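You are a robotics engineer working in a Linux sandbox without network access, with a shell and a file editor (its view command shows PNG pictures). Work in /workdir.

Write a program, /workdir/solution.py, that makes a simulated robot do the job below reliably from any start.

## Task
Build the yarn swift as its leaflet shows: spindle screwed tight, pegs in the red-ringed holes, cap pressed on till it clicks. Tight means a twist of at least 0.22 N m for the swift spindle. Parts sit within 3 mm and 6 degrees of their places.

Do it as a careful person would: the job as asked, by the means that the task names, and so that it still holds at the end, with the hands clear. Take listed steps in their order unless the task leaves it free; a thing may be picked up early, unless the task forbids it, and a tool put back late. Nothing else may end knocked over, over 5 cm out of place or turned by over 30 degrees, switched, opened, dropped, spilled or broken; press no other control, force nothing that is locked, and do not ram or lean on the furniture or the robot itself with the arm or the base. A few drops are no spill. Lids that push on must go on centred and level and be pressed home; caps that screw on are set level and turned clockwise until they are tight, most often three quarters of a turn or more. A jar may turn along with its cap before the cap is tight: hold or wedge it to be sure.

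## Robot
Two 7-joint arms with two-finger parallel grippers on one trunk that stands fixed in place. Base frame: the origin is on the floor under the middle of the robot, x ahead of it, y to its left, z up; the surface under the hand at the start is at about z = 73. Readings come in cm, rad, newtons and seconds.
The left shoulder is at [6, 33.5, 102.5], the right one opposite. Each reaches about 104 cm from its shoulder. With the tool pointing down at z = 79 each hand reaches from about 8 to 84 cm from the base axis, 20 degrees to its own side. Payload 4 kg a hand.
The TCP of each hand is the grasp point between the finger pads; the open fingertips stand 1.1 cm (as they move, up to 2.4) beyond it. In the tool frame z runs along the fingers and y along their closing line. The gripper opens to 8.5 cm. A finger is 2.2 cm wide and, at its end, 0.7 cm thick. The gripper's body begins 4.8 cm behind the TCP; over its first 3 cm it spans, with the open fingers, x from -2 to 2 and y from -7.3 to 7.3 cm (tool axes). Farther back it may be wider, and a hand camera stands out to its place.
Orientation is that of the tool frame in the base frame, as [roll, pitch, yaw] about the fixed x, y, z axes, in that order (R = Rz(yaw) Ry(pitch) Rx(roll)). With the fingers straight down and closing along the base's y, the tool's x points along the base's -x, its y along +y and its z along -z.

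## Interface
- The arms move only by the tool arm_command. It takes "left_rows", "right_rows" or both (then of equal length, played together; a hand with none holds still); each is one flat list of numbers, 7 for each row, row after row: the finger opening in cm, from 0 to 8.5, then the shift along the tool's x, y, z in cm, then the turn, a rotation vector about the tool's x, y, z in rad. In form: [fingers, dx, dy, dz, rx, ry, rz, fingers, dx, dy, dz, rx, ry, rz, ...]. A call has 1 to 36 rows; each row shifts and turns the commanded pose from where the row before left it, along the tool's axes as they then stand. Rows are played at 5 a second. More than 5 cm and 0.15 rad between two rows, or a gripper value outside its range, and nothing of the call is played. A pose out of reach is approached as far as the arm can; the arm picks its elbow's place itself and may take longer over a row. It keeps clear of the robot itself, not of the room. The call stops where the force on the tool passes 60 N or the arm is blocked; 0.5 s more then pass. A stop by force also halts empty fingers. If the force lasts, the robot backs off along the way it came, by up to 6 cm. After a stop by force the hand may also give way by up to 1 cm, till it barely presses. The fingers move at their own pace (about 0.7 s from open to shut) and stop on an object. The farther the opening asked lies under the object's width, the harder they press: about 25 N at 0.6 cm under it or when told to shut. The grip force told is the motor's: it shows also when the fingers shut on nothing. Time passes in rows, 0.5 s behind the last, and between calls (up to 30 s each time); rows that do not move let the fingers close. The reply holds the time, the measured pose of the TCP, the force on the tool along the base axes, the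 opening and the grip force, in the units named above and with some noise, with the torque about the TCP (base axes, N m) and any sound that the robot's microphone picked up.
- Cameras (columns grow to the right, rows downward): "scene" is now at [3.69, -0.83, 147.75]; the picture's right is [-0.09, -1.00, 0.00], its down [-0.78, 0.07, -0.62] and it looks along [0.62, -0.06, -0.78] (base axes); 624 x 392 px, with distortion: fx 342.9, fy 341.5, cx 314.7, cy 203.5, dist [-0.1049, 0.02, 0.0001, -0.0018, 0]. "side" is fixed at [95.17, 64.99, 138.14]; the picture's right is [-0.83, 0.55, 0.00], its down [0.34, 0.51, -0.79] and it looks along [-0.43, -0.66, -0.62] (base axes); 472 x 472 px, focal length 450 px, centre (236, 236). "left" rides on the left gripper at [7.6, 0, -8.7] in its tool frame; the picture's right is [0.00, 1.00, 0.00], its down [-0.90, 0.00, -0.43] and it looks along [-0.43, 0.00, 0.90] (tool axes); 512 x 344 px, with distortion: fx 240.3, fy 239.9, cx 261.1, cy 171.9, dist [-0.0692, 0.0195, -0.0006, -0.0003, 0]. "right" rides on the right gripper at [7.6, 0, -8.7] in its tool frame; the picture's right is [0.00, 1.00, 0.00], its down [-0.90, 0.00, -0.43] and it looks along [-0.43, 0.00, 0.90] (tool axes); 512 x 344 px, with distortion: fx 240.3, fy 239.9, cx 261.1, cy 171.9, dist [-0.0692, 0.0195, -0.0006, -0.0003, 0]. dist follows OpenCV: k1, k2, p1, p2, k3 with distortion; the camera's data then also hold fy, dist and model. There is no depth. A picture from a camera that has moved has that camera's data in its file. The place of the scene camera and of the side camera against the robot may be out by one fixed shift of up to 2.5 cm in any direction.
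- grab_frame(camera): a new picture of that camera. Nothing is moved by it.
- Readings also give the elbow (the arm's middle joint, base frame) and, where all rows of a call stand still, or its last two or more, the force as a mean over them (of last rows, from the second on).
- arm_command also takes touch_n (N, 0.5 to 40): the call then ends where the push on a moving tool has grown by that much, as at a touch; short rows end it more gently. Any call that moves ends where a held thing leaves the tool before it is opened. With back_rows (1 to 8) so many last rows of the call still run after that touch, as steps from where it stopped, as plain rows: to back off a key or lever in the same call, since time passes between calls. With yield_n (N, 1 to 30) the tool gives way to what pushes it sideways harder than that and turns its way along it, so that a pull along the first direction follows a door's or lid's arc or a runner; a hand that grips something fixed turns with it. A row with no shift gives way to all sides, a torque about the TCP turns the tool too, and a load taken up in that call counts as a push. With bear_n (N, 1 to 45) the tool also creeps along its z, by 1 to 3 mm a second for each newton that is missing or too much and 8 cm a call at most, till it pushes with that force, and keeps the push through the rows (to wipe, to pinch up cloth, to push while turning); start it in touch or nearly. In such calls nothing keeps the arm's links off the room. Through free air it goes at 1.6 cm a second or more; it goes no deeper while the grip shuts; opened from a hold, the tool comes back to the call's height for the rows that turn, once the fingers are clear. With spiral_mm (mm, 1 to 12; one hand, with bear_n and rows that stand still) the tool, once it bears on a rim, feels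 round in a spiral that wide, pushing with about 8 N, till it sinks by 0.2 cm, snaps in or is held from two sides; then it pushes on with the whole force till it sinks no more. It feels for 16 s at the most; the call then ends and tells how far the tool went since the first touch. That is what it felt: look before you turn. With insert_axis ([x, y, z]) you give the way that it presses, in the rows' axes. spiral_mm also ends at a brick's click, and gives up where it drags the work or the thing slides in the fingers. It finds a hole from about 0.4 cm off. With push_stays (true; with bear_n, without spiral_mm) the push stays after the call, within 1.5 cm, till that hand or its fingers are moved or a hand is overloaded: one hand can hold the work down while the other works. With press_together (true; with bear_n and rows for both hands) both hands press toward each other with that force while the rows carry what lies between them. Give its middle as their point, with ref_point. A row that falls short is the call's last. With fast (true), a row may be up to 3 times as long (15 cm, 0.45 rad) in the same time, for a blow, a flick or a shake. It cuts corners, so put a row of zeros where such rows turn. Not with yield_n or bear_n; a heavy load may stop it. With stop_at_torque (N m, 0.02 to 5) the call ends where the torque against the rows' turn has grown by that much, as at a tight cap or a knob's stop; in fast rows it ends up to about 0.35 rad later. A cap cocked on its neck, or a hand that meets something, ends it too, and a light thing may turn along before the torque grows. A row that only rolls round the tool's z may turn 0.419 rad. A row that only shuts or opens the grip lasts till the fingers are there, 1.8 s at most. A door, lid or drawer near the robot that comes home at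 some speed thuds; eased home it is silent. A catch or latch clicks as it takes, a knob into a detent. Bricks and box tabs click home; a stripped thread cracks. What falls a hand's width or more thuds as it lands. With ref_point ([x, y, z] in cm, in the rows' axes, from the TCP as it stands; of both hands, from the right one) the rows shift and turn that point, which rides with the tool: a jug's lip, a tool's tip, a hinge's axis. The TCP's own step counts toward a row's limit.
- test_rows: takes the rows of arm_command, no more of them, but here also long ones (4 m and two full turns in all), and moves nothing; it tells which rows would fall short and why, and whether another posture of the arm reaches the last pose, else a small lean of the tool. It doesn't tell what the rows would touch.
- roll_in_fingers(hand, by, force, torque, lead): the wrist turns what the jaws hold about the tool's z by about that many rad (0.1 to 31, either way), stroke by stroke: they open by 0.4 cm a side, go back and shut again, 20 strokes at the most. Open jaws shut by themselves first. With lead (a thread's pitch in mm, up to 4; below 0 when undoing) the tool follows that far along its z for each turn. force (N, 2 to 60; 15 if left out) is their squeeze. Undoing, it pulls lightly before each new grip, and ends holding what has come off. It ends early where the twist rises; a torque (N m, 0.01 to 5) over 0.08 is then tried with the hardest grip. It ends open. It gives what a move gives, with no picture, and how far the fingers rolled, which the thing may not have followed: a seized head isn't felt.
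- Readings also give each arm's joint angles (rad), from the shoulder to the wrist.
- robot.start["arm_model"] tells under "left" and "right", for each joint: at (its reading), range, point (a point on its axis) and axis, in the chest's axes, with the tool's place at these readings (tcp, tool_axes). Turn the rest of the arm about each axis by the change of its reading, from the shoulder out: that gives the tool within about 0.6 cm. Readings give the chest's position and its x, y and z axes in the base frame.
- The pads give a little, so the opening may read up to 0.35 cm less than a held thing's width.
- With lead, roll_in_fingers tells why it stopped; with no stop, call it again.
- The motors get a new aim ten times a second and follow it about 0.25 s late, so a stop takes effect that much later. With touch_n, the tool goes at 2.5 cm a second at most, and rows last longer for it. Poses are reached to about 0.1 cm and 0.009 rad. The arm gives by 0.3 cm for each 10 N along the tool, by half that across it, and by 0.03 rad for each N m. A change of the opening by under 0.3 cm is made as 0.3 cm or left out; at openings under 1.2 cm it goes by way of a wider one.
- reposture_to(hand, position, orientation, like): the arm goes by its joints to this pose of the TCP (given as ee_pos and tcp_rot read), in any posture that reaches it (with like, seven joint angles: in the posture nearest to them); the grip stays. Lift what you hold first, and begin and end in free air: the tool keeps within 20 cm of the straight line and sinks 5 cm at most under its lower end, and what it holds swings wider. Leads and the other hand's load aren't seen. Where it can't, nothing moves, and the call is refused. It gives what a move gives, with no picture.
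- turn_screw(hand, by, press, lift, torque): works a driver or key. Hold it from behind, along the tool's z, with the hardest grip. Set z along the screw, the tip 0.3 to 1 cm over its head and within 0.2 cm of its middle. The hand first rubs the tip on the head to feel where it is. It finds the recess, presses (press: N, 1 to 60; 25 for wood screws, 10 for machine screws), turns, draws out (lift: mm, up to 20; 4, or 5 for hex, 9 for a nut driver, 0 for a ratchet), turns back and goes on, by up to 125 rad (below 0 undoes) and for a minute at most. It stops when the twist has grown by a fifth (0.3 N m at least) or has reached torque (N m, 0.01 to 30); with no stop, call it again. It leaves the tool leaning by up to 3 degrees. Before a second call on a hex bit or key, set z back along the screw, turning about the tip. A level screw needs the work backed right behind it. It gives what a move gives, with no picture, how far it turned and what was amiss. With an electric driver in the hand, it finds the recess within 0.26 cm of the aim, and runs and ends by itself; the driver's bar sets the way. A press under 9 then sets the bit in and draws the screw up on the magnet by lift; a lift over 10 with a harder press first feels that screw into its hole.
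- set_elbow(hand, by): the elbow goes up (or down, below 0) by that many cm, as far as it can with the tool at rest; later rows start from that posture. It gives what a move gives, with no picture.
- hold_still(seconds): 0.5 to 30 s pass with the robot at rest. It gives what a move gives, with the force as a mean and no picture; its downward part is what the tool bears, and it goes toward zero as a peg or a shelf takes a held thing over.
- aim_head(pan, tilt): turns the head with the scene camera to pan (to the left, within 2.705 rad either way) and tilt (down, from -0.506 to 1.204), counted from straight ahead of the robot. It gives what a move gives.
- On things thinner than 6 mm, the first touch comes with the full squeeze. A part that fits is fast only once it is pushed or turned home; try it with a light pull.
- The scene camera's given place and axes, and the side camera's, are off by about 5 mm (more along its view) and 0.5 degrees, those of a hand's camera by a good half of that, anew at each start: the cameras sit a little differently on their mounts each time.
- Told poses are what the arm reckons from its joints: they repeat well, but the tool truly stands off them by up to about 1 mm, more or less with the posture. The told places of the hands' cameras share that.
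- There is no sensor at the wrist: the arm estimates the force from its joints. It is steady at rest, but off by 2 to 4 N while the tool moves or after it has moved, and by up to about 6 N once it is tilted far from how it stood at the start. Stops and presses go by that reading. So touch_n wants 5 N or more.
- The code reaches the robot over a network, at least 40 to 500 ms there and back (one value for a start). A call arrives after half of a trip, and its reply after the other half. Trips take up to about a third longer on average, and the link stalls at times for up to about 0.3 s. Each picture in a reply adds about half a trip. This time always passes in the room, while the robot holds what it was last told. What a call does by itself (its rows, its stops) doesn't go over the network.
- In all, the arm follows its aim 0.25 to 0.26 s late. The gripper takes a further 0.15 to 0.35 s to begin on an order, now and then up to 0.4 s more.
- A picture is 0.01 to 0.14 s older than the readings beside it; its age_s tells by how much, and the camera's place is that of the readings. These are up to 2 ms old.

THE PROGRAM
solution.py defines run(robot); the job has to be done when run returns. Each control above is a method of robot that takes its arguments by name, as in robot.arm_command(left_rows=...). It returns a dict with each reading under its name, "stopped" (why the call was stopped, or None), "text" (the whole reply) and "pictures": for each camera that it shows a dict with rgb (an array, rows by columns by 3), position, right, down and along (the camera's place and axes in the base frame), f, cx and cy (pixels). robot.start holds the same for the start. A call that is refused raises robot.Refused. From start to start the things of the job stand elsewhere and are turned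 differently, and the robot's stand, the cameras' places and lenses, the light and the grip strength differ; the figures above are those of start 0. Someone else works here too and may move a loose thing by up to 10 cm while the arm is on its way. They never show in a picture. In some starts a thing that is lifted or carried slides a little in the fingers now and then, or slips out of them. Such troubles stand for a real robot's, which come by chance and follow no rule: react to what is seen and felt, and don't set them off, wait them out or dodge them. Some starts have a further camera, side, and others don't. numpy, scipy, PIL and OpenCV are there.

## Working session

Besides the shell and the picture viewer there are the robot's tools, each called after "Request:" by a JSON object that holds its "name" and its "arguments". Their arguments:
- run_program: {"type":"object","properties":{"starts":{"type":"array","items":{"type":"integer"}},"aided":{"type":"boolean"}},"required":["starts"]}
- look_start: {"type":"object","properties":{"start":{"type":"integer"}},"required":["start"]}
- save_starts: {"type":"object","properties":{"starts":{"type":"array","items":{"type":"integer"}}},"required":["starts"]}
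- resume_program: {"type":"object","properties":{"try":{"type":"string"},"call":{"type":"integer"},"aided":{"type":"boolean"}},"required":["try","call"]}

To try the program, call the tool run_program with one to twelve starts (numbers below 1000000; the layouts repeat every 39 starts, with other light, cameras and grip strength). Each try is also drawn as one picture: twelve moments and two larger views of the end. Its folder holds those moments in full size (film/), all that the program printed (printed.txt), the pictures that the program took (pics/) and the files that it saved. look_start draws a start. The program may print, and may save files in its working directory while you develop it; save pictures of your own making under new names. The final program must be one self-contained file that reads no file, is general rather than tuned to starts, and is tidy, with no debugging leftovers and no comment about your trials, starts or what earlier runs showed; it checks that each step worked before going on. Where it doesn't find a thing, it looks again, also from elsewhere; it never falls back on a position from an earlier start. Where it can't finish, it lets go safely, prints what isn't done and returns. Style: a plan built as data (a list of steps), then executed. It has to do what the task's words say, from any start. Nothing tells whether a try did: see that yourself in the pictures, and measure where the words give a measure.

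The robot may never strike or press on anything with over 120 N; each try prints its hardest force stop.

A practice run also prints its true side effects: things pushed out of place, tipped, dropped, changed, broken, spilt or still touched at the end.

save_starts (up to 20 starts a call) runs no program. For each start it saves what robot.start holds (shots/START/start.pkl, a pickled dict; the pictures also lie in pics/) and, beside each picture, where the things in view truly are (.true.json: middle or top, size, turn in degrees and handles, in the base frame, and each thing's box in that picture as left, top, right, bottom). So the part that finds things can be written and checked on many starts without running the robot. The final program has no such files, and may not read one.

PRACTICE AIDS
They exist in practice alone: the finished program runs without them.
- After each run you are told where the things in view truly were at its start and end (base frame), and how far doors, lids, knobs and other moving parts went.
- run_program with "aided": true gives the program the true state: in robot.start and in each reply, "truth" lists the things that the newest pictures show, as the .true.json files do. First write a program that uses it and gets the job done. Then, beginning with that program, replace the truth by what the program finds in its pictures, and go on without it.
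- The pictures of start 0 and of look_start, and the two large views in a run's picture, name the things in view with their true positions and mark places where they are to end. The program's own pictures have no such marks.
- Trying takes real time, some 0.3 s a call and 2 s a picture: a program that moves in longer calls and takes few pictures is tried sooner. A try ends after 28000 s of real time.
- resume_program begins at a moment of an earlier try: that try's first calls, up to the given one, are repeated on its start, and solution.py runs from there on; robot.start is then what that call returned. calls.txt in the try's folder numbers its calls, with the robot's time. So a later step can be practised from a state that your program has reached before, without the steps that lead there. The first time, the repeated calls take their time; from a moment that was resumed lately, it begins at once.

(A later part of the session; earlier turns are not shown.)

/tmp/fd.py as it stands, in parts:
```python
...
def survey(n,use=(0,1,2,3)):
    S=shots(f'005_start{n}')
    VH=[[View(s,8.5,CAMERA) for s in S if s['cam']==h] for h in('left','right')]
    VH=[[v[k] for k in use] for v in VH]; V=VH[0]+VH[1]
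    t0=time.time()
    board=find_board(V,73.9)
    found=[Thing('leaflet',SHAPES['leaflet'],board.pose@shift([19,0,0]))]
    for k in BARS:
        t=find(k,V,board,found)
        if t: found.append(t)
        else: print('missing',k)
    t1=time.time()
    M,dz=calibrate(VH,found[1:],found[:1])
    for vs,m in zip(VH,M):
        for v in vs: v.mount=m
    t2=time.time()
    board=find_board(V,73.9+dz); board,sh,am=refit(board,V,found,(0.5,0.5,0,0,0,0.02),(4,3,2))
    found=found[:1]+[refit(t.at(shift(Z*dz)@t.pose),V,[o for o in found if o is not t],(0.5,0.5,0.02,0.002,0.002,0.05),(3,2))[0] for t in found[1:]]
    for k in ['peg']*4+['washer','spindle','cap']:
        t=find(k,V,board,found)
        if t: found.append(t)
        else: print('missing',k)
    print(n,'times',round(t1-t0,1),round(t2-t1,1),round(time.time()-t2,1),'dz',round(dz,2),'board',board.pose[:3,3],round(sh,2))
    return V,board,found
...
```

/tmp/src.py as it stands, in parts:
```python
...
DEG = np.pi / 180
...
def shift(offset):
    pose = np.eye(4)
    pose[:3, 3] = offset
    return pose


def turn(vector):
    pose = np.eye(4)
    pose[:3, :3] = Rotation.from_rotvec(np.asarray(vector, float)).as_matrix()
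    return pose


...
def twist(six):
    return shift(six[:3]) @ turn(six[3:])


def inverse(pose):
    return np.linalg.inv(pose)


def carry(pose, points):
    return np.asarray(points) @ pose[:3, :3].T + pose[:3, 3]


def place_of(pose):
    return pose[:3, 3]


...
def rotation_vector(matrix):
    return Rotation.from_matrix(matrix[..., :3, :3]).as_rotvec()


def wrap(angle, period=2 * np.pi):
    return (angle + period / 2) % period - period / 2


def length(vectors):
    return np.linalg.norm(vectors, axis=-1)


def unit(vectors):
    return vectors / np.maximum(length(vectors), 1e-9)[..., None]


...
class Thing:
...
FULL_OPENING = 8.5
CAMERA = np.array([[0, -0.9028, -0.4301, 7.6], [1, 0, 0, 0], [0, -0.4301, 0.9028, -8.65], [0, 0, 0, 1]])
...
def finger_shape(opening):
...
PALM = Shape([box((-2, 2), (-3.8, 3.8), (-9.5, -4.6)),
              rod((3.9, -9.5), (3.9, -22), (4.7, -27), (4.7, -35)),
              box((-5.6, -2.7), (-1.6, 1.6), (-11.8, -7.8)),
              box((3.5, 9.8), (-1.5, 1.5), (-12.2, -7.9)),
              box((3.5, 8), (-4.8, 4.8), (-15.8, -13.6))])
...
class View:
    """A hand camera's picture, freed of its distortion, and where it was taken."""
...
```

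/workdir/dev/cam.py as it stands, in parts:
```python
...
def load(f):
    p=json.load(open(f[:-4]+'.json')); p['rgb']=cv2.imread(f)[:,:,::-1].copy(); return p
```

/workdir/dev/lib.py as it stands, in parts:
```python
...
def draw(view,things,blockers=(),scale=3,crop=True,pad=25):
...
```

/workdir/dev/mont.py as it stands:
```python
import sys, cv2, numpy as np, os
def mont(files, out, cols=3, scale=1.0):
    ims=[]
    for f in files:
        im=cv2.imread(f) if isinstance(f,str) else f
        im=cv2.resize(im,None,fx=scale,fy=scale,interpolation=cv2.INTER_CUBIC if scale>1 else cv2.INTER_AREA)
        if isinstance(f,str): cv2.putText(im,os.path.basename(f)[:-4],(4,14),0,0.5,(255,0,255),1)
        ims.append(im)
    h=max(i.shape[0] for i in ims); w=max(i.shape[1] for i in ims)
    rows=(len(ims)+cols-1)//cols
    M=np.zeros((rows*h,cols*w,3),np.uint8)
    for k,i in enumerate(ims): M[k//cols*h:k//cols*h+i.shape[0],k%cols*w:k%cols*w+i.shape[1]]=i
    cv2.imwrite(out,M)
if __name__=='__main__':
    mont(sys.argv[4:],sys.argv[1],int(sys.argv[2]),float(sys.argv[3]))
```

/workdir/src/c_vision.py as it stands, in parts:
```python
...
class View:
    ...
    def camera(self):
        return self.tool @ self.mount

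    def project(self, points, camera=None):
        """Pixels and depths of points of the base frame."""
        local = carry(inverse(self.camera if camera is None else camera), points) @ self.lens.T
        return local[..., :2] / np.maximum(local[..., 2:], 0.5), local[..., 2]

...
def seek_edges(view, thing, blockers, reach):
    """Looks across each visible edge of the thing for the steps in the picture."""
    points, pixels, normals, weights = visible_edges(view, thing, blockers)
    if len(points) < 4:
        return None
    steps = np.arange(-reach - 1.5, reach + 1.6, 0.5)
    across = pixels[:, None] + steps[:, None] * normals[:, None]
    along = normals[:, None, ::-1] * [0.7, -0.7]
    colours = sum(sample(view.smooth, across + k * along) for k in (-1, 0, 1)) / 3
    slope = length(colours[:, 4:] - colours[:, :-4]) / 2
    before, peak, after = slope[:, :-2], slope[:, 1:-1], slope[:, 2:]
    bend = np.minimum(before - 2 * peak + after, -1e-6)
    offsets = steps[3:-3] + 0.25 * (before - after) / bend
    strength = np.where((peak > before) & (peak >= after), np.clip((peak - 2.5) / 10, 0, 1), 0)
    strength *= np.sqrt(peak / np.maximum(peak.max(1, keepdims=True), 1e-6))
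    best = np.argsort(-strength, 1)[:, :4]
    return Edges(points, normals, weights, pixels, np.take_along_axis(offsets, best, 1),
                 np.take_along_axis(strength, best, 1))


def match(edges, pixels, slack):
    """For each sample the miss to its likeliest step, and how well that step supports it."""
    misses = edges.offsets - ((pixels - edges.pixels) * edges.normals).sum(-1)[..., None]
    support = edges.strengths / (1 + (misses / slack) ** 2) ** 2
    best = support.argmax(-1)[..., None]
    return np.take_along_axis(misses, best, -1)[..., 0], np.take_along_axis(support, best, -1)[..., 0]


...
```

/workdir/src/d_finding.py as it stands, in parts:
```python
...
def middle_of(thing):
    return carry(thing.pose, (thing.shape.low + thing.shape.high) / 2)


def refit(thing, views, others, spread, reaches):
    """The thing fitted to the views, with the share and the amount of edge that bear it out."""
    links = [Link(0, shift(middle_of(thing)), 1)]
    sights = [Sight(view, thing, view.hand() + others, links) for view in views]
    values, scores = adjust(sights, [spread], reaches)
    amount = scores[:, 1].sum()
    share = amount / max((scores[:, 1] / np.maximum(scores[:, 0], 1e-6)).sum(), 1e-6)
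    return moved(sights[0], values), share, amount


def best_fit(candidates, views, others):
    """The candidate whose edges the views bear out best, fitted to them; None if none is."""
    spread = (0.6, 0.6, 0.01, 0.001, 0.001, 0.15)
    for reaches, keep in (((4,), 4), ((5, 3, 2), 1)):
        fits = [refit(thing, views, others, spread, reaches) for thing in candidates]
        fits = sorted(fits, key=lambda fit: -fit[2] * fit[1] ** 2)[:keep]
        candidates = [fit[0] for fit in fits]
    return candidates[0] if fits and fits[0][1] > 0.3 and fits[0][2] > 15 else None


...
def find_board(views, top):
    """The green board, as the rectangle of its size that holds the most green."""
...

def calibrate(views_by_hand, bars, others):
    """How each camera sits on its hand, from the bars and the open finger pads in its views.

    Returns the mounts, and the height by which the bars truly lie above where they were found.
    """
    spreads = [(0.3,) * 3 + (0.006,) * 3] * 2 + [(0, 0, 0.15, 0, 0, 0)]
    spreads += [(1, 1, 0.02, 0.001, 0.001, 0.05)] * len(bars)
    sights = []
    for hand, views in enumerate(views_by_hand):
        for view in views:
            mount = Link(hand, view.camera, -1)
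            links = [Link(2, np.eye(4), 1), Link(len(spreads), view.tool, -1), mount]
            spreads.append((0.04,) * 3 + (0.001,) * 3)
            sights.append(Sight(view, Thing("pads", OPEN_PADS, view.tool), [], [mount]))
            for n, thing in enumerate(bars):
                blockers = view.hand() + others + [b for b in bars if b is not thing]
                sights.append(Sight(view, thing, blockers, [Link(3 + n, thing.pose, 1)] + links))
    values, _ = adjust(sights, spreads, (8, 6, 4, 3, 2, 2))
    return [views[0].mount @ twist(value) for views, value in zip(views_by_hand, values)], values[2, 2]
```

```bash
cd /workdir; python3 - <<'E'
s=open('/workdir/src/c_vision.py').read()
a=s.index('def match(')
s=s[:a]+'''def match(edges, slid, slack):
    """For samples slid along their normals: the miss to the likeliest step, and its support."""
    misses = edges.offsets - slid[..., None]
    support = edges.strengths / (1 + (misses / slack) ** 2) ** 2
    best = support.argmax(-1)[..., None]
    return np.take_along_axis(misses, best, -1)[..., 0], np.take_along_axis(support, best, -1)[..., 0]


# A sight is one thing in one view. Each of its links names an unknown twist, given in a
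# frame, that moves the thing (sign 1) or the camera (sign -1).
Sight = namedtuple("Sight", "view thing blockers links")
Link = namedtuple("Link", "unknown frame sign")


def moved(sight, values):
    """A sight's thing as it stands against its view, with the unknown twists applied."""
    pose = sight.thing.pose
    for link in sight.links:
        motion = twist(values[link.unknown])
        pose = link.frame @ (motion if link.sign > 0 else inverse(motion)) @ inverse(link.frame) @ pose
    return sight.thing.at(pose)


def sliding(sight, edges, values):
    """How far the twists have slid each sample along its normal, and how fast they do so."""
    view = sight.view
    points = carry(moved(sight, values).pose, edges.points)
    pixels, depth = view.project(points)
    rate = edges.normals @ view.lens[:2]
    rate[:, 2] -= (edges.normals * pixels).sum(1)
    rate = rate / depth[:, None] @ view.camera[:3, :3].T
    jacobian = np.zeros((len(points), len(values), 6))
    for link in sight.links:
        parts = rate, np.cross(points - place_of(link.frame), rate)
        jacobian[:, link.unknown] = link.sign * np.hstack([part @ link.frame[:3, :3] for part in parts])
    return ((pixels - edges.pixels) * edges.normals).sum(1), jacobian.reshape(len(points), -1)


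def scan(sights, spreads, reach):
    """Of many twists drawn within the spreads, those under which most edge is borne out."""
    spreads, random = np.array(spreads, float), np.random.default_rng(0)
    best, found = np.zeros_like(spreads), []
    for sight in sights:
        edges = seek_edges(sight.view, sight.thing, sight.blockers, reach)
        if edges is not None:
            found.append((edges, sliding(sight, edges, best)[1]))
    for scale, slack in ((1.0, 3.5), (0.4, 2.5), (0.15, 2.0)):
        trials = best + scale * spreads * random.normal(size=(400,) + spreads.shape)
        trials[0] = best
        total = -0.3 * ((trials / np.maximum(spreads, 1e-6)) ** 2).sum((1, 2))
        for edges, jacobian in found:
            total += match(edges, trials.reshape(400, -1) @ jacobian.T, slack)[1] @ edges.weights
        best = trials[total.argmax()]
    return best


def adjust(sights, spreads, reaches):
    """Finds the twists, with the given prior spreads, that lay the edges on the pictures.

    Edges are sought within each of the reaches in turn, in pixels. Returns the twists,
    and for each sight the amount of edge that is borne out and the amount that should show.
    """
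    prior = 1 / np.maximum(np.ravel(spreads), 1e-5) ** 2
    values = np.zeros((len(spreads), 6))
    for reach in reaches:
        if reach > 6:
            values = scan(sights, spreads, reach)
            continue
        found = [seek_edges(s.view, moved(s, values), s.blockers, reach) for s in sights]
        for slack in (reach * 0.6, reach * 0.45, reach * 0.3):
            normal, pull = np.diag(prior), -prior * values.ravel()
            for sight, edges in zip(sights, found):
                if edges is not None:
                    slid, jacobian = sliding(sight, edges, values)
                    miss, support = match(edges, slid, slack)
                    weighted = jacobian.T * (support * edges.weights / max(slack, 1.0))
                    normal += weighted @ jacobian
                    pull += weighted @ miss
            values += np.linalg.solve(normal, pull).reshape(-1, 6)
    scores = np.zeros((len(sights), 2))
    for score, sight, edges in zip(scores, sights, found):
        if edges is not None:
            support = match(edges, sliding(sight, edges, values)[0], 1.5)[1]
            score[:] = support @ edges.weights, edges.weights.sum()
    return values, scores
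'''
s=s.replace("best = np.argsort(-strength, 1)[:, :4]","best = np.argsort(-strength, 1)[:, :3 + reach // 4]")
open('/workdir/src/c_vision.py','w').write(s)
s=open('/workdir/src/d_finding.py').read()
s=s.replace('''    amount = scores[:, 1].sum()
    share = amount / max((scores[:, 1] / np.maximum(scores[:, 0], 1e-6)).sum(), 1e-6)
    return moved(sights[0], values), share, amount''','''    amount, expected = scores.sum(0)
    return moved(sights[0], values), amount / max(expected, 1.0), amount''')
s=s.replace('''    for reaches, keep in (((4,), 4), ((5, 3, 2), 1)):
        fits = [refit(thing, views, others, spread, reaches) for thing in candidates]
        fits = sorted(fits, key=lambda fit: -fit[2] * fit[1] ** 2)[:keep]
        candidates = [fit[0] for fit in fits]
    return candidates[0] if fits and fits[0][1] > 0.3 and fits[0][2] > 15 else None
''','''
    def ranked(things, reaches):
        fits = [refit(thing, views, others, spread, reaches) for thing in things]
        return sorted(fits, key=lambda fit: -fit[2] * fit[1] ** 2)

    if len(candidates) > 4:
        candidates = [fit[0] for fit in ranked(candidates, (5,))[:4]]
    fits = ranked(candidates, (12, 4, 3, 2))
    return fits[0][0] if fits and fits[0][1] > 0.3 and fits[0][2] > 15 else None
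''')
s=s.replace('''def calibrate(''','''def rough_mount(views):
    """Where the camera sits on the hand, by the open finger pads in its views."""
    sights = [Sight(view, Thing("pads", OPEN_PADS, view.tool), [], [Link(0, view.camera, -1)])
              for view in views]
    values, _ = adjust(sights, [(0.3, 0.3, 0.4, 0, 0, 0.005)], (20, 4, 3, 2))
    return views[0].mount @ twist(values[0])


def calibrate(''').replace("spreads = [(0.3,) * 3 + (0.006,) * 3] * 2","spreads = [(0.15,) * 3 + (0.006,) * 3] * 2").replace("(8, 6, 4, 3, 2, 2))","(5, 4, 3, 2, 2))")
open('/workdir/src/d_finding.py','w').write(s)
s=open('/tmp/fd.py').read()
s=s.replace("    board=find_board(V,73.9)\n","""    for vs in VH:
        m=rough_mount(vs)
        for v in vs: v.mount=m
    R=[vs[0].mount for vs in VH]
    board=find_board(V,73.9)
""",1).replace("    t2=time.time()\n","""    t2=time.time()
    for r,m in zip(R,M): print('   mount',(inverse(CAMERA)@r)[:3,3].round(2),(inverse(CAMERA)@m)[:3,3].round(2),(rotation_vector(inverse(CAMERA)@m)*57).round(2),end='')
    print()
""")
open('/tmp/fd.py','w').write(s)
E
python3 /tmp/fd.py 0 1 3 4 10 12 14 18 22 23 30 38
```

```text
   mount [-0.19 -0.09  0.45] [-0.21 -0.08  0.45] [0.1  0.15 0.03]   mount [ 0.01 -0.1  -0.01] [-0.05 -0.1  -0.01] [0.03 0.25 0.36]
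0 times 2.9 0.6 5.0 dz -0.03 board [75.18  -3.275 73.866] 0.89
    dar 0.11/0.80 | pal 0.13/0.80 | cro 0.24/0.86 | foo 0.21/0.83 | peg 0.15/0.78 | peg 0.19/0.83 | peg 0.17/0.77 | peg 0.19/0.77 | was 0.17/0.84 | spi 0.26/0.53 z0.0 | cap 0.12/0.69 | 
   mount [-0.32  0.08 -0.38] [-0.38  0.1  -0.39] [0.14 0.25 0.19]   mount [-0.08  0.07 -0.69] [-0.08  0.07 -0.69] [-0.01  0.   -0.26]
1 times 4.1 0.6 5.5 dz -0.08 board [65.477 -2.747 73.808] 0.94
    dar 0.11/0.87 | pal 0.11/0.87 | cro 0.13/0.94 | foo 0.14/0.86 | peg 0.17/0.71 | peg 0.14/0.78 | peg 0.20/0.85 | peg 0.16/0.84 | was 0.12/0.91 | spi 0.31/0.58 z0.0 | cap 0.17/0.71 | 
   mount [-0.33 -0.15  0.14] [-0.32 -0.18  0.15] [-0.21  0.01  0.38]   mount [-0.34  0.09  0.49] [-0.32  0.08  0.49] [-0.02 -0.09 -0.16]
3 times 3.5 0.6 5.0 dz -0.05 board [74.411 -3.407 73.804] 0.81
    dar 0.09/0.76 | pal 0.07/0.85 | cro 0.10/0.90 | foo 0.10/0.86 | peg 0.11/0.87 | peg 0.12/0.84 | peg 0.13/0.87 | peg 0.11/0.86 | was 0.14/0.88 | spi 1.15/0.77 z-0.0 | cap 0.26/0.76 z0.0 | 
   mount [ 0.1  -0.04  0.58] [ 0.03 -0.07  0.59] [-0.19  0.27 -0.37]   mount [ 0.15 -0.03  0.08] [ 0.15 -0.01  0.07] [ 0.14 -0.01 -0.  ]
4 times 3.2 0.5 4.9 dz 0.01 board [51.967  0.205 73.865] 0.84
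    dar 0.11/0.75 | pal 0.07/0.85 | cro 0.08/0.87 | foo 0.08/0.88 | peg 0.09/0.69 | peg 0.09/0.71 | peg 0.12/0.69 | peg 0.06/0.74 | was 0.07/0.85 | spi 0.18/0.52 z-0.0 | cap 0.09/0.70 | 
   mount [ 0.36  0.23 -0.52] [ 0.3   0.24 -0.53] [0.07 0.26 0.03]   mount [-0.14  0.14 -0.07] [-0.18  0.14 -0.07] [-0.04  0.18 -0.11]
10 times 3.9 0.6 5.0 dz -0.03 board [68.81  -7.803 73.851] 0.97
    dar 0.09/0.88 | pal 0.13/0.93 | cro 0.07/0.95 | foo 0.10/0.91 | peg 0.09/0.91 | peg 0.17/0.89 | peg 0.12/0.89 | peg 0.19/0.89 | was 0.05/0.87 | spi 0.22/0.70 z0.0 | cap 0.10/0.89 | 
   mount [-0.14 -0.02 -0.6 ] [-0.11 -0.03 -0.59] [-0.06 -0.15 -0.11]   mount [-0.2   0.39  0.06] [-0.18  0.39  0.06] [-0.01 -0.08  0.05]
12 times 3.8 0.6 5.2 dz -0.03 board [69.542 -3.137 73.851] 0.91
    dar 0.08/0.87 | pal 0.10/0.92 | cro 0.07/0.91 | foo 0.07/0.92 | peg 0.13/0.83 | peg 0.04/0.87 | peg 0.14/0.81 | peg 0.06/0.87 | was 0.09/0.85 | spi 0.19/0.66 z0.0 | cap 0.07/0.81 | 
   mount [0.23 0.08 0.31] [0.2  0.08 0.31] [-0.03  0.11 -0.17]   mount [-0.05  0.02 -0.1 ] [-0.11  0.01 -0.1 ] [-0.11  0.27 -0.18]
14 times 3.4 0.5 5.5 dz -0.01 board [56.061 -2.901 73.863] 0.91
    dar 0.10/0.80 | pal 0.13/0.83 | cro 0.08/0.90 | foo 0.12/0.85 | peg 0.07/0.77 | peg 0.09/0.78 | peg 0.16/0.76 | peg 0.17/0.79 | was 0.07/0.84 | spi 0.09/0.63 z0.0 | cap 0.09/0.76 | 
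   mount [ 0.15 -0.05 -0.07] [ 0.15 -0.06 -0.07] [-0.09  0.   -0.05]   mount [ 0.06  0.44 -0.03] [ 0.04  0.38 -0.01] [-0.38  0.09 -0.1 ]
18 times 4.0 0.6 4.9 dz -0.01 board [73.423  3.083 73.858] 0.89
    dar 0.12/0.81 | pal 0.15/0.89 | cro 0.15/0.89 | foo 0.19/0.88 | peg 0.15/0.77 | peg 0.13/0.85 | peg 0.15/0.77 | peg 0.18/0.82 | was 0.12/0.85 | spi 0.15/0.55 z0.0 | cap 0.15/0.85 | 
   mount [0.2  0.16 0.09] [0.18 0.15 0.09] [-0.03  0.07  0.17]   mount [0.26 0.15 0.05] [0.31 0.14 0.06] [-0.04 -0.17 -0.17]
22 times 3.7 0.6 4.8 dz -0.04 board [72.866  7.729 73.835] 0.87
    dar 0.10/0.87 | pal 0.13/0.87 | cro 0.15/0.90 | foo 0.14/0.89 | peg 0.07/0.77 | peg 0.11/0.81 | peg 0.07/0.83 | peg 0.09/0.82 | was 0.10/0.88 | spi 0.15/0.71 z0.0 | cap 0.16/0.66 | 
   mount [ 0.09 -0.01  0.53] [-0.05 -0.01  0.52] [ 0.01  0.59 -0.03]   mount [-0.22  0.02 -0.13] [-0.27  0.07 -0.14] [ 0.3   0.21 -0.04]
23 times 4.0 0.6 6.0 dz -0.07 board [75.525 -9.095 73.799] 0.93
    dar 0.08/0.81 | pal 0.05/0.88 | cro 0.13/0.86 | foo 0.11/0.89 | peg 0.14/0.86 | peg 0.15/0.90 | peg 5.36/0.49 z0.0 | peg 6.33/0.41 z0.0 | was 0.12/0.85 | spi 0.17/0.59 z0.0 | cap 0.12/0.85 | 
   mount [-0.09  0.22  0.29] [-0.09  0.15  0.31] [-0.38  0.01  0.25]   mount [ 0.07  0.02 -0.51] [ 0.01  0.02 -0.51] [ 0.01  0.22 -0.13]
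30 times 4.0 0.6 5.8 dz -0.05 board [ 78.551 -13.132  73.838] 0.91
    dar 0.12/0.89 | pal 0.11/0.94 | cro 0.05/0.93 | foo 0.14/0.91 | peg 0.15/0.89 | peg 0.19/0.90 | peg 0.18/0.88 | peg 0.27/0.90 | was 0.09/0.87 | spi 0.15/0.65 z0.0 | cap 0.26/0.79 z-0.0 | 
   mount [0.13 0.21 0.11] [0.19 0.16 0.12] [-0.31 -0.22 -0.02]   mount [ 0.18  0.07 -0.31] [ 0.15  0.05 -0.3 ] [-0.09  0.13  0.15]
38 times 3.7 0.6 4.6 dz -0.0 board [68.446 -7.01  73.877] 0.84
    dar 0.14/0.81 | pal 0.17/0.91 | cro 0.16/0.88 | foo 0.24/0.85 | peg 0.19/0.80 | peg 0.20/0.79 | peg 0.20/0.82 | peg 0.20/0.85 | was 0.15/0.85 | spi 0.13/0.53 z-0.0 | cap 0.34/0.76 | 
```

```bash
cd /workdir; sed -i 's/spread = (0.6, 0.6, 0.01, 0.001, 0.001, 0.15)/spread = (0.6, 0.6, 0, 0, 0, 0.15)/' src/d_finding.py; cat > /tmp/v.py <<'E'
exec(open('/tmp/fd.py').read().split("if __name__")[0])
ims=[]
for n,kinds in ((3,('spindle','cap')),(30,('cap',)),(22,('cap','spindle'))):
    V,board,found=survey(n)
    for k in kinds:
        t=[u for u in found if u.kind==k][0]; c=0
        for v in V:
            px,d=v.project(middle_of(t))
            if d>3 and 30<px[0]<520 and 30<px[1]<340 and c<4:
                im=draw(v,[t],found,scale=4,crop=False); x,y=(px*4).astype(int); r=120
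                ims.append(im[max(y-r,0):y+r,max(x-r,0):x+r]); c+=1
        ims+=[np.zeros((10,10,3),np.uint8)]*(4-c)
mont(ims,'/tmp/a.png',4)
E
python3 /tmp/v.py
```

```text
   mount [-0.33 -0.15  0.14] [-0.32 -0.18  0.15] [-0.22  0.01  0.38]   mount [-0.34  0.09  0.49] [-0.32  0.08  0.49] [-0.03 -0.08 -0.17]
3 times 3.1 0.6 5.1 dz -0.08 board [74.424 -3.416 73.82 ] 0.78
   mount [-0.09  0.22  0.29] [-0.09  0.15  0.31] [-0.4  -0.    0.26]   mount [ 0.07  0.02 -0.51] [ 0.01  0.02 -0.51] [ 0.02  0.24 -0.13]
30 times 3.1 0.5 5.8 dz -0.05 board [ 78.551 -13.12   73.854] 0.9
   mount [0.2  0.16 0.09] [0.18 0.15 0.09] [-0.03  0.08  0.16]   mount [0.26 0.15 0.05] [0.31 0.14 0.06] [-0.03 -0.17 -0.17]
22 times 3.1 0.6 5.0 dz -0.08 board [72.857  7.703 73.825] 0.87
```

View /tmp/a.png

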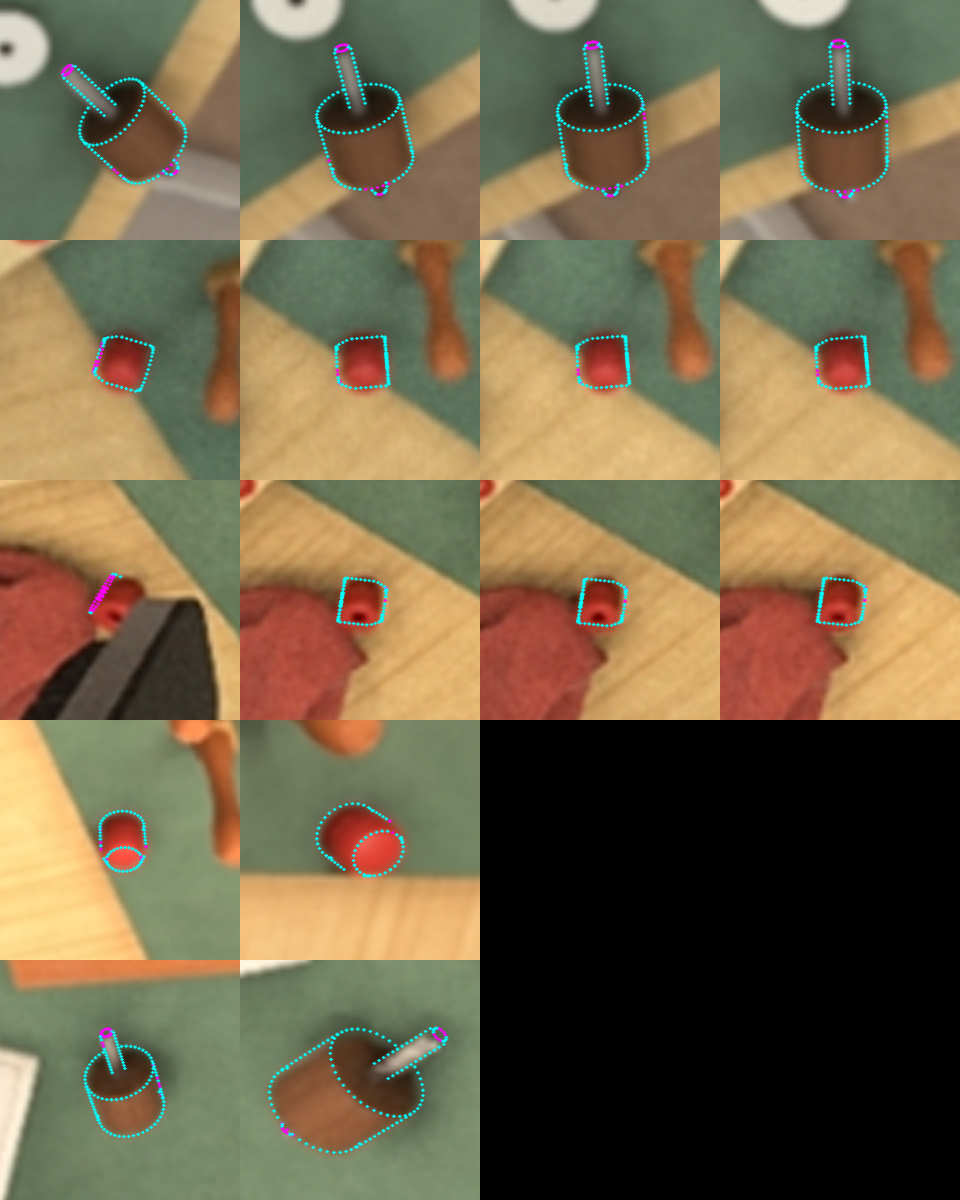

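```bash
cd /workdir; cat > src/e_arm.py <<'E'


# ---------------------------------------------------------------- arms

ROW_SHIFT, ROW_TURN, CALL_ROWS = 4.5, 0.14, 36
EASY_POSTURE = np.array([0.1, 0.65, -0.6, 1.5, 0.35, 1.1, 2.0])
DOWN = np.diag([-1.0, 1, -1, 1])


def pointing(place, yaw, lean=0.0, lean_to=0.0):
    """A tool pose with the fingers down, their tips leaned towards the direction lean_to."""
    axis = np.array([np.sin(lean_to), -np.cos(lean_to), 0])
    return shift(place) @ turn(axis * lean) @ turn(Z * yaw) @ DOWN


def sweep(start, goal, about_tool=False, long_way=False, step=ROW_SHIFT):
    """Evenly spaced poses after start up to goal, turning about the vertical or the tool."""
    change = goal[:3, :3] @ start[:3, :3].T
    axis = start[:3, 2] if about_tool else Z
    swung = change @ axis
    swing = unit(np.cross(axis, swung)) * np.arccos(np.clip(axis @ swung, -1, 1))
    spin = rotation_vector(turn(-swing)[:3, :3] @ change) @ axis
    if long_way:
        spin -= np.copysign(2 * np.pi, spin)
    if not about_tool:
        swing = turn(-Z * spin)[:3, :3] @ swing
    way = place_of(goal) - place_of(start)
    count = int(max(length(way) / step, np.hypot(spin, length(swing)) / ROW_TURN)) + 1
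    poses = []
    for part in np.arange(1, count + 1) / count:
        turns = turn(swing * part), turn(axis * spin * part)
        pose = (turns[0] @ turns[1] if about_tool else turns[1] @ turns[0]) @ start
        pose[:3, 3] = place_of(start) + way * part
        poses.append(pose)
    return poses


class Chain:
    """An arm's joints, to tell beforehand what it can reach. Works on batches of postures."""

    def __init__(self, model, chest):
        self.at = np.array(model["at"])
        self.low, self.high = np.array(model["range"]).T
        self.points = carry(chest, model["point"])
        self.axes = unit(np.array(model["axis"]) @ chest[:3, :3].T)
        tool = shift(model["tcp"])
        tool[:3, :3] = Rotation.from_matrix(np.transpose(model["tool_axes"])).as_matrix()
        self.tool = chest @ tool
        self.shoulder = self.points[1]

    def forward(self, joints):
        """The tool's poses, and the joints' points and axes."""
        pose = np.tile(np.eye(4), (len(joints), 1, 1))
        step, points, axes = pose.copy(), [], []
        for point, axis, angles in zip(self.points, self.axes, (joints - self.at).T):
            points.append(pose[:, :3, :3] @ point + pose[:, :3, 3])
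            axes.append(pose[:, :3, :3] @ axis)
            cross = np.cross(np.eye(3), axis)
            step[:, :3, :3] = (np.eye(3) + np.sin(angles)[:, None, None] * cross
                               + (1 - np.cos(angles))[:, None, None] * (cross @ cross))
            step[:, :3, 3] = point - step[:, :3, :3] @ point
            pose = pose @ step
        return pose @ self.tool, np.stack(points, 1), np.stack(axes, 1)

    def approach(self, joints, goals, rounds, ease):
        """Postures that reach the goals, drawn towards the easy one, and by how much they miss."""
        for _ in range(rounds):
            tool, points, axes = self.forward(joints)
            error = np.c_[(goals - tool)[:, :3, 3] / 30,
                          rotation_vector(goals[:, :3, :3] @ tool[:, :3, :3].transpose(0, 2, 1))]
            miss = length(error) * 30
            error /= np.maximum(length(error) / 0.7, 1)[:, None]
            rates = np.concatenate([np.cross(axes, tool[:, None, :3, 3] - points) / 30, axes], 2)
            drift = ease * (EASY_POSTURE - joints) * [0, 0, 1, 0, 0, 0, 0]
            error -= (drift[:, None] @ rates)[:, 0]
            gains = np.linalg.solve(rates.transpose(0, 2, 1) @ rates + 1e-3 * np.eye(6), error[..., None])
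            joints = joints + drift + (rates @ gains)[..., 0]
            joints[:, 3] = np.maximum(joints[:, 3], 0.12)
        return joints, miss

    def strain(self, joints, miss):
        """A cost that grows as a posture nears the ends of its joints, and is infinite beyond."""
        room = np.minimum(joints - self.low, self.high - joints)
        cost = (np.maximum(1 - room / [0.4, 0.3, 0.4, 0.5, 0.4, 0.35, 0.6], 0) ** 2).sum(1) * 4
        return np.where((miss < 0.1) & (room > 0.1).all(1), cost, np.inf)

    def solve(self, goals):
        """Easy postures for the goals, and their strain."""
        goals = np.asarray(goals)
        joints = np.tile(EASY_POSTURE, (len(goals), 1))
        rolled = np.linalg.solve(self.forward(joints[:1])[0], goals)
        joints[:, 6] += np.arctan2(rolled[:, 1, 0] - rolled[:, 0, 1], rolled[:, 0, 0] + rolled[:, 1, 1])
        joints, _ = self.approach(joints, goals, 7, 0.5)
        joints, miss = self.approach(joints, goals, 4, 0.0)
        joints[:, 6] = wrap(joints[:, 6])
        return joints, self.strain(joints, miss)

    def can_follow(self, joints, poses):
        """Whether the arm gets along the poses from that posture, without winding up its wrist."""
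        joints = joints[None]
        for pose in poses[::2] + poses[-1:]:
            joints, miss = self.approach(joints, pose[None], 3, 0.1)
            beyond = np.maximum(self.low - joints, joints - self.high)[0]
            if miss[0] > 1.0 or (beyond > [0, 0, 0, 0, 0, 0.05, 0.3]).any():
                return False
        return True


class Arm:
    """One arm with its hand: what it was told, what it reads, and what it holds."""

    def __init__(self, robot, side):
        self.robot, self.side = robot, side
        self.sign = 1 if side == "left" else -1
        chest = shift(robot.start["chest position"])
        chest[:3, :3] = np.transpose(robot.start["chest axes"])
        self.chain = Chain(robot.start["arm_model"][side], chest)
        self.mount, self.held = CAMERA, None
        self.take_in(robot.start, True)
        self.opening = min(self.width, FULL_OPENING)

    def take_in(self, reply, anew):
        """Keeps a reply's readings; anew says that the arm now aims where it stands."""
        def read(name):
            return np.array(reply[f"{self.side}_{name}"], float)

        self.pose = shift(read("ee_pos"))
        self.pose[:3, :3] = Rotation.from_euler("xyz", read("tcp_rot")).as_matrix()
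        self.joints, self.width = read("joint angles"), float(read("width"))
        self.force, self.moment = read("wrist_force"), read("moment")
        self.stopped, self.text = reply["stopped"], reply["text"]
        if anew or self.stopped:
            self.aim = self.pose

    def call(self, control, **arguments):
        """One of the robot's controls that moves the hand by itself."""
        self.take_in(getattr(self.robot, control)(hand=self.side, **arguments), True)

    def play(self, poses, opening=None, **options):
        """Moves through the poses, one to a row. Tells whether it got to the last of them."""
        self.opening = self.opening if opening is None else float(np.clip(opening, 0, FULL_OPENING))
        for first in range(0, len(poses), CALL_ROWS):
            rows = []
            for pose in poses[first:first + CALL_ROWS]:
                step = inverse(self.aim) @ pose
                rows += [self.opening, *place_of(step), *rotation_vector(step)]
                self.aim = pose
            reply = self.robot.arm_command(**{f"{self.side}_rows": [float(x) for x in rows]}, **options)
            self.take_in(reply, "bear_n" in options)
            off = inverse(self.aim) @ self.pose
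            if self.stopped or length(place_of(off)) > 1.0 or length(rotation_vector(off)) > 0.08:
                self.aim = self.pose
                return False
        return True

    def go(self, goal, step=ROW_SHIFT, **options):
        """A straight move that comes to rest."""
        return self.play(sweep(self.aim, goal, step=step) + [goal], **options)

    def fingers(self, opening):
        self.play([self.aim], opening)

    def look(self):
        picture = self.robot.grab_frame(camera=self.side)["pictures"][self.side]
        return View(picture, self.width, self.mount)

    def body(self):
        """The hand as it stands, and what it holds."""
        things = [Thing("fingers", finger_shape(round(self.width, 1)), self.pose),
                  Thing("palm", PALM, self.pose)]
        return things + ([self.held.at(self.pose @ self.held.pose)] if self.held else [])
E
cat > /tmp/v.py <<'E'
exec(open('/workdir/dev/lib.py').read())
class R: pass
for n in (0,3,9,27):
  r=R(); r.start=pickle.load(open(f'shots/{n}/start.pkl','rb'))
  for side in('left','right'):
    a=Arm(r,side); print(n,side,a.joints,(a.chain.forward(a.joints[None])[0][0]-a.pose)[:3,3],a.chain.solve([a.pose]))
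r.start=pickle.load(open(f'shots/0/start.pkl','rb')); a=Arm(r,'left')
G=[pointing((x,y,z),yaw*DEG,lean*DEG,0) for x,y,z,lean in ((50,12,92,0),(74,19,76.3,0),(78,20,76.3,0),(79,-10,88,30),(30,20,76,0),(30,0,78,45),(60,0,78,45),(60,30,78,-30),(50,30,78,-45)) for yaw in (0,90,180,270)]
t=time.time(); q,c=a.chain.solve(G); print(time.time()-t); print(np.c_[q,c])
t=time.time(); q,c=a.chain.solve(G*30); print(time.time()-t)
for lw in (False,True):
  for at in (False,True):
    P=sweep(G[0],G[14],at,lw); t=time.time(); print(len(P),np.abs(P[-1]-G[14]).max(),max(length(rotation_vector(inverse(p)@q_)) for p,q_ in zip(P,P[1:])),a.chain.can_follow(q[0],P),time.time()-t)
E
python3 /tmp/v.py
```

```text
0 left [ 0.049  0.513 -0.489  1.393  0.241  1.293  2.587] [-0.019 -0.015 -0.036] (array([[-0.015,  0.536, -0.604,  1.39 ,  0.305,  1.307,  2.536]]), array([0.074]))
0 right [-0.888  0.663 -1.599  1.625  0.663  1.545  2.403] [-0.009  0.008 -0.013] (array([[-0.491,  0.24 , -0.651,  1.635,  0.149,  1.317,  2.957]]), array([inf]))
3 left [ 0.169  0.618 -0.529  1.232  0.3    1.37   2.464] [-0.025 -0.01  -0.006] (array([[ 0.135,  0.632, -0.6  ,  1.231,  0.344,  1.379,  2.433]]), array([0.]))
3 right [ 0.681  0.618  1.342  1.576 -0.606  1.436 -2.436] [-0.004  0.068 -0.005] (array([[-0.551,  0.429, -0.647,  1.531,  0.265,  1.271,  3.009]]), array([inf]))
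9 left [ 0.897  0.361  0.141  1.445 -0.052  1.337  2.389] [ 0.026 -0.002  0.057] (array([[ 0.404,  0.43 , -0.609,  1.426,  0.246,  1.361,  2.121]]), array([0.]))
9 right [ 2.11  -0.721  1.358  1.689  0.702  1.618  2.361] [ 0.036 -0.011 -0.027] (array([[-0.551,  0.203, -0.651,  1.646,  0.125,  1.333,  3.02 ]]), array([inf]))
27 left [ 0.241  0.37  -0.424  1.379  0.15   1.424  2.48 ] [ 0.022 -0.014 -0.042] (array([[ 0.128,  0.399, -0.609,  1.374,  0.227,  1.438,  2.412]]), array([0.]))
27 right [-0.935  0.415 -0.122  1.407  0.051  1.321 -2.33 ] [-0.025  0.006 -0.019] (array([[-1.24 ,  0.482, -0.617,  1.392,  0.277,  1.353, -2.524]]), array([0.053]))
0.006328105926513672
[[ 0.077  0.617 -0.598  1.54   0.374  1.1    2.382  0.   ]
 [ 0.077  0.617 -0.598  1.54   0.374  1.1    0.812  0.   ]
 [ 0.076  0.617 -0.598  1.54   0.374  1.1   -0.759  0.   ]
 [ 0.076  0.617 -0.598  1.54   0.374  1.1   -2.33   0.   ]
 [ 0.055  1.279 -0.576  0.648  0.57   1.313  2.74   0.907]
 [ 0.055  1.279 -0.576  0.647  0.57   1.313  1.17   0.   ]
 [ 0.055  1.279 -0.576  0.647  0.57   1.313 -0.401  0.   ]
 [ 0.055  1.279 -0.576  0.648  0.57   1.313 -1.972  0.   ]
 [ 0.149  1.468 -0.576  0.131  0.572  1.563  2.921    inf]
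 [ 0.15   1.469 -0.576  0.127  0.572  1.565  1.352    inf]
 [ 0.15   1.469 -0.576  0.127  0.572  1.565 -0.219    inf]
 [ 0.149  1.468 -0.576  0.131  0.572  1.563 -1.791    inf]
 [ 0.586  1.318 -0.551  0.251  0.889  1.219  2.368  1.287]
 [ 0.586  1.319 -0.551  0.25   0.889  1.219  0.798  1.303]
 [ 0.586  1.318 -0.551  0.25   0.889  1.219 -0.773  1.294]
 [ 0.586  1.318 -0.551  0.252  0.889  1.218 -2.345  1.278]
 [ 0.254  0.595 -0.317  2.414  0.854  0.234  1.783  2.354]
 [ 0.254  0.596 -0.317  2.414  0.854  0.234  0.213  2.35 ]
 [ 0.253  0.596 -0.317  2.414  0.854  0.234 -1.358  2.351]
 [ 0.254  0.595 -0.316  2.414  0.854  0.234 -2.929  4.858]
 [ 4.27  -0.924  2.252  2.47   5.982 -1.514  2.035    inf]
 [ 1.632  0.423  0.174  2.497  4.081 -0.417  2.298    inf]
 [ 4.017 -0.866  1.949  2.5    5.3   -1.62  -0.405    inf]
 [ 4.693 -0.703  2.976  2.43   6.512 -0.854 -3.133    inf]
 [ 1.292  1.052  0.787  1.831  0.297 -0.082  1.836  0.   ]
 [ 1.291  1.052  0.787  1.831  0.299 -0.082  0.264  0.   ]
 [ 1.291  1.052  0.787  1.831  0.298 -0.082 -1.306  0.   ]
 [ 1.291  1.052  0.787  1.831  0.296 -0.083 -2.875  1.969]
 [-0.104  1.313 -0.573  0.649  0.455  1.787  2.902  2.521]
 [-0.104  1.314 -0.573  0.648  0.455  1.788  1.331  0.299]
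 [-0.104  1.314 -0.573  0.648  0.455  1.788 -0.24   0.299]
 [-0.104  1.313 -0.573  0.649  0.455  1.787 -1.81   0.297]
 [-0.158  1.295 -0.573  0.906  0.38   1.83   2.827  2.16 ]
 [-0.158  1.295 -0.573  0.906  0.381  1.83   1.256  0.622]
 [-0.158  1.295 -0.573  0.906  0.381  1.83  -0.315  0.622]
 [-0.158  1.295 -0.573  0.906  0.381  1.83  -1.886  0.621]]
0.06096243858337402
23 1.1102230246251565e-16 0.13847217717070018 True 0.015766382217407227
23 1.1102230246251565e-16 0.13847217717070004 True 0.015188217163085938
23 2.449293598294707e-16 0.13847217717070018 False 0.0066890716552734375
23 2.4492935982947064e-16 0.13847217717070004 False 0.006606578826904297
```

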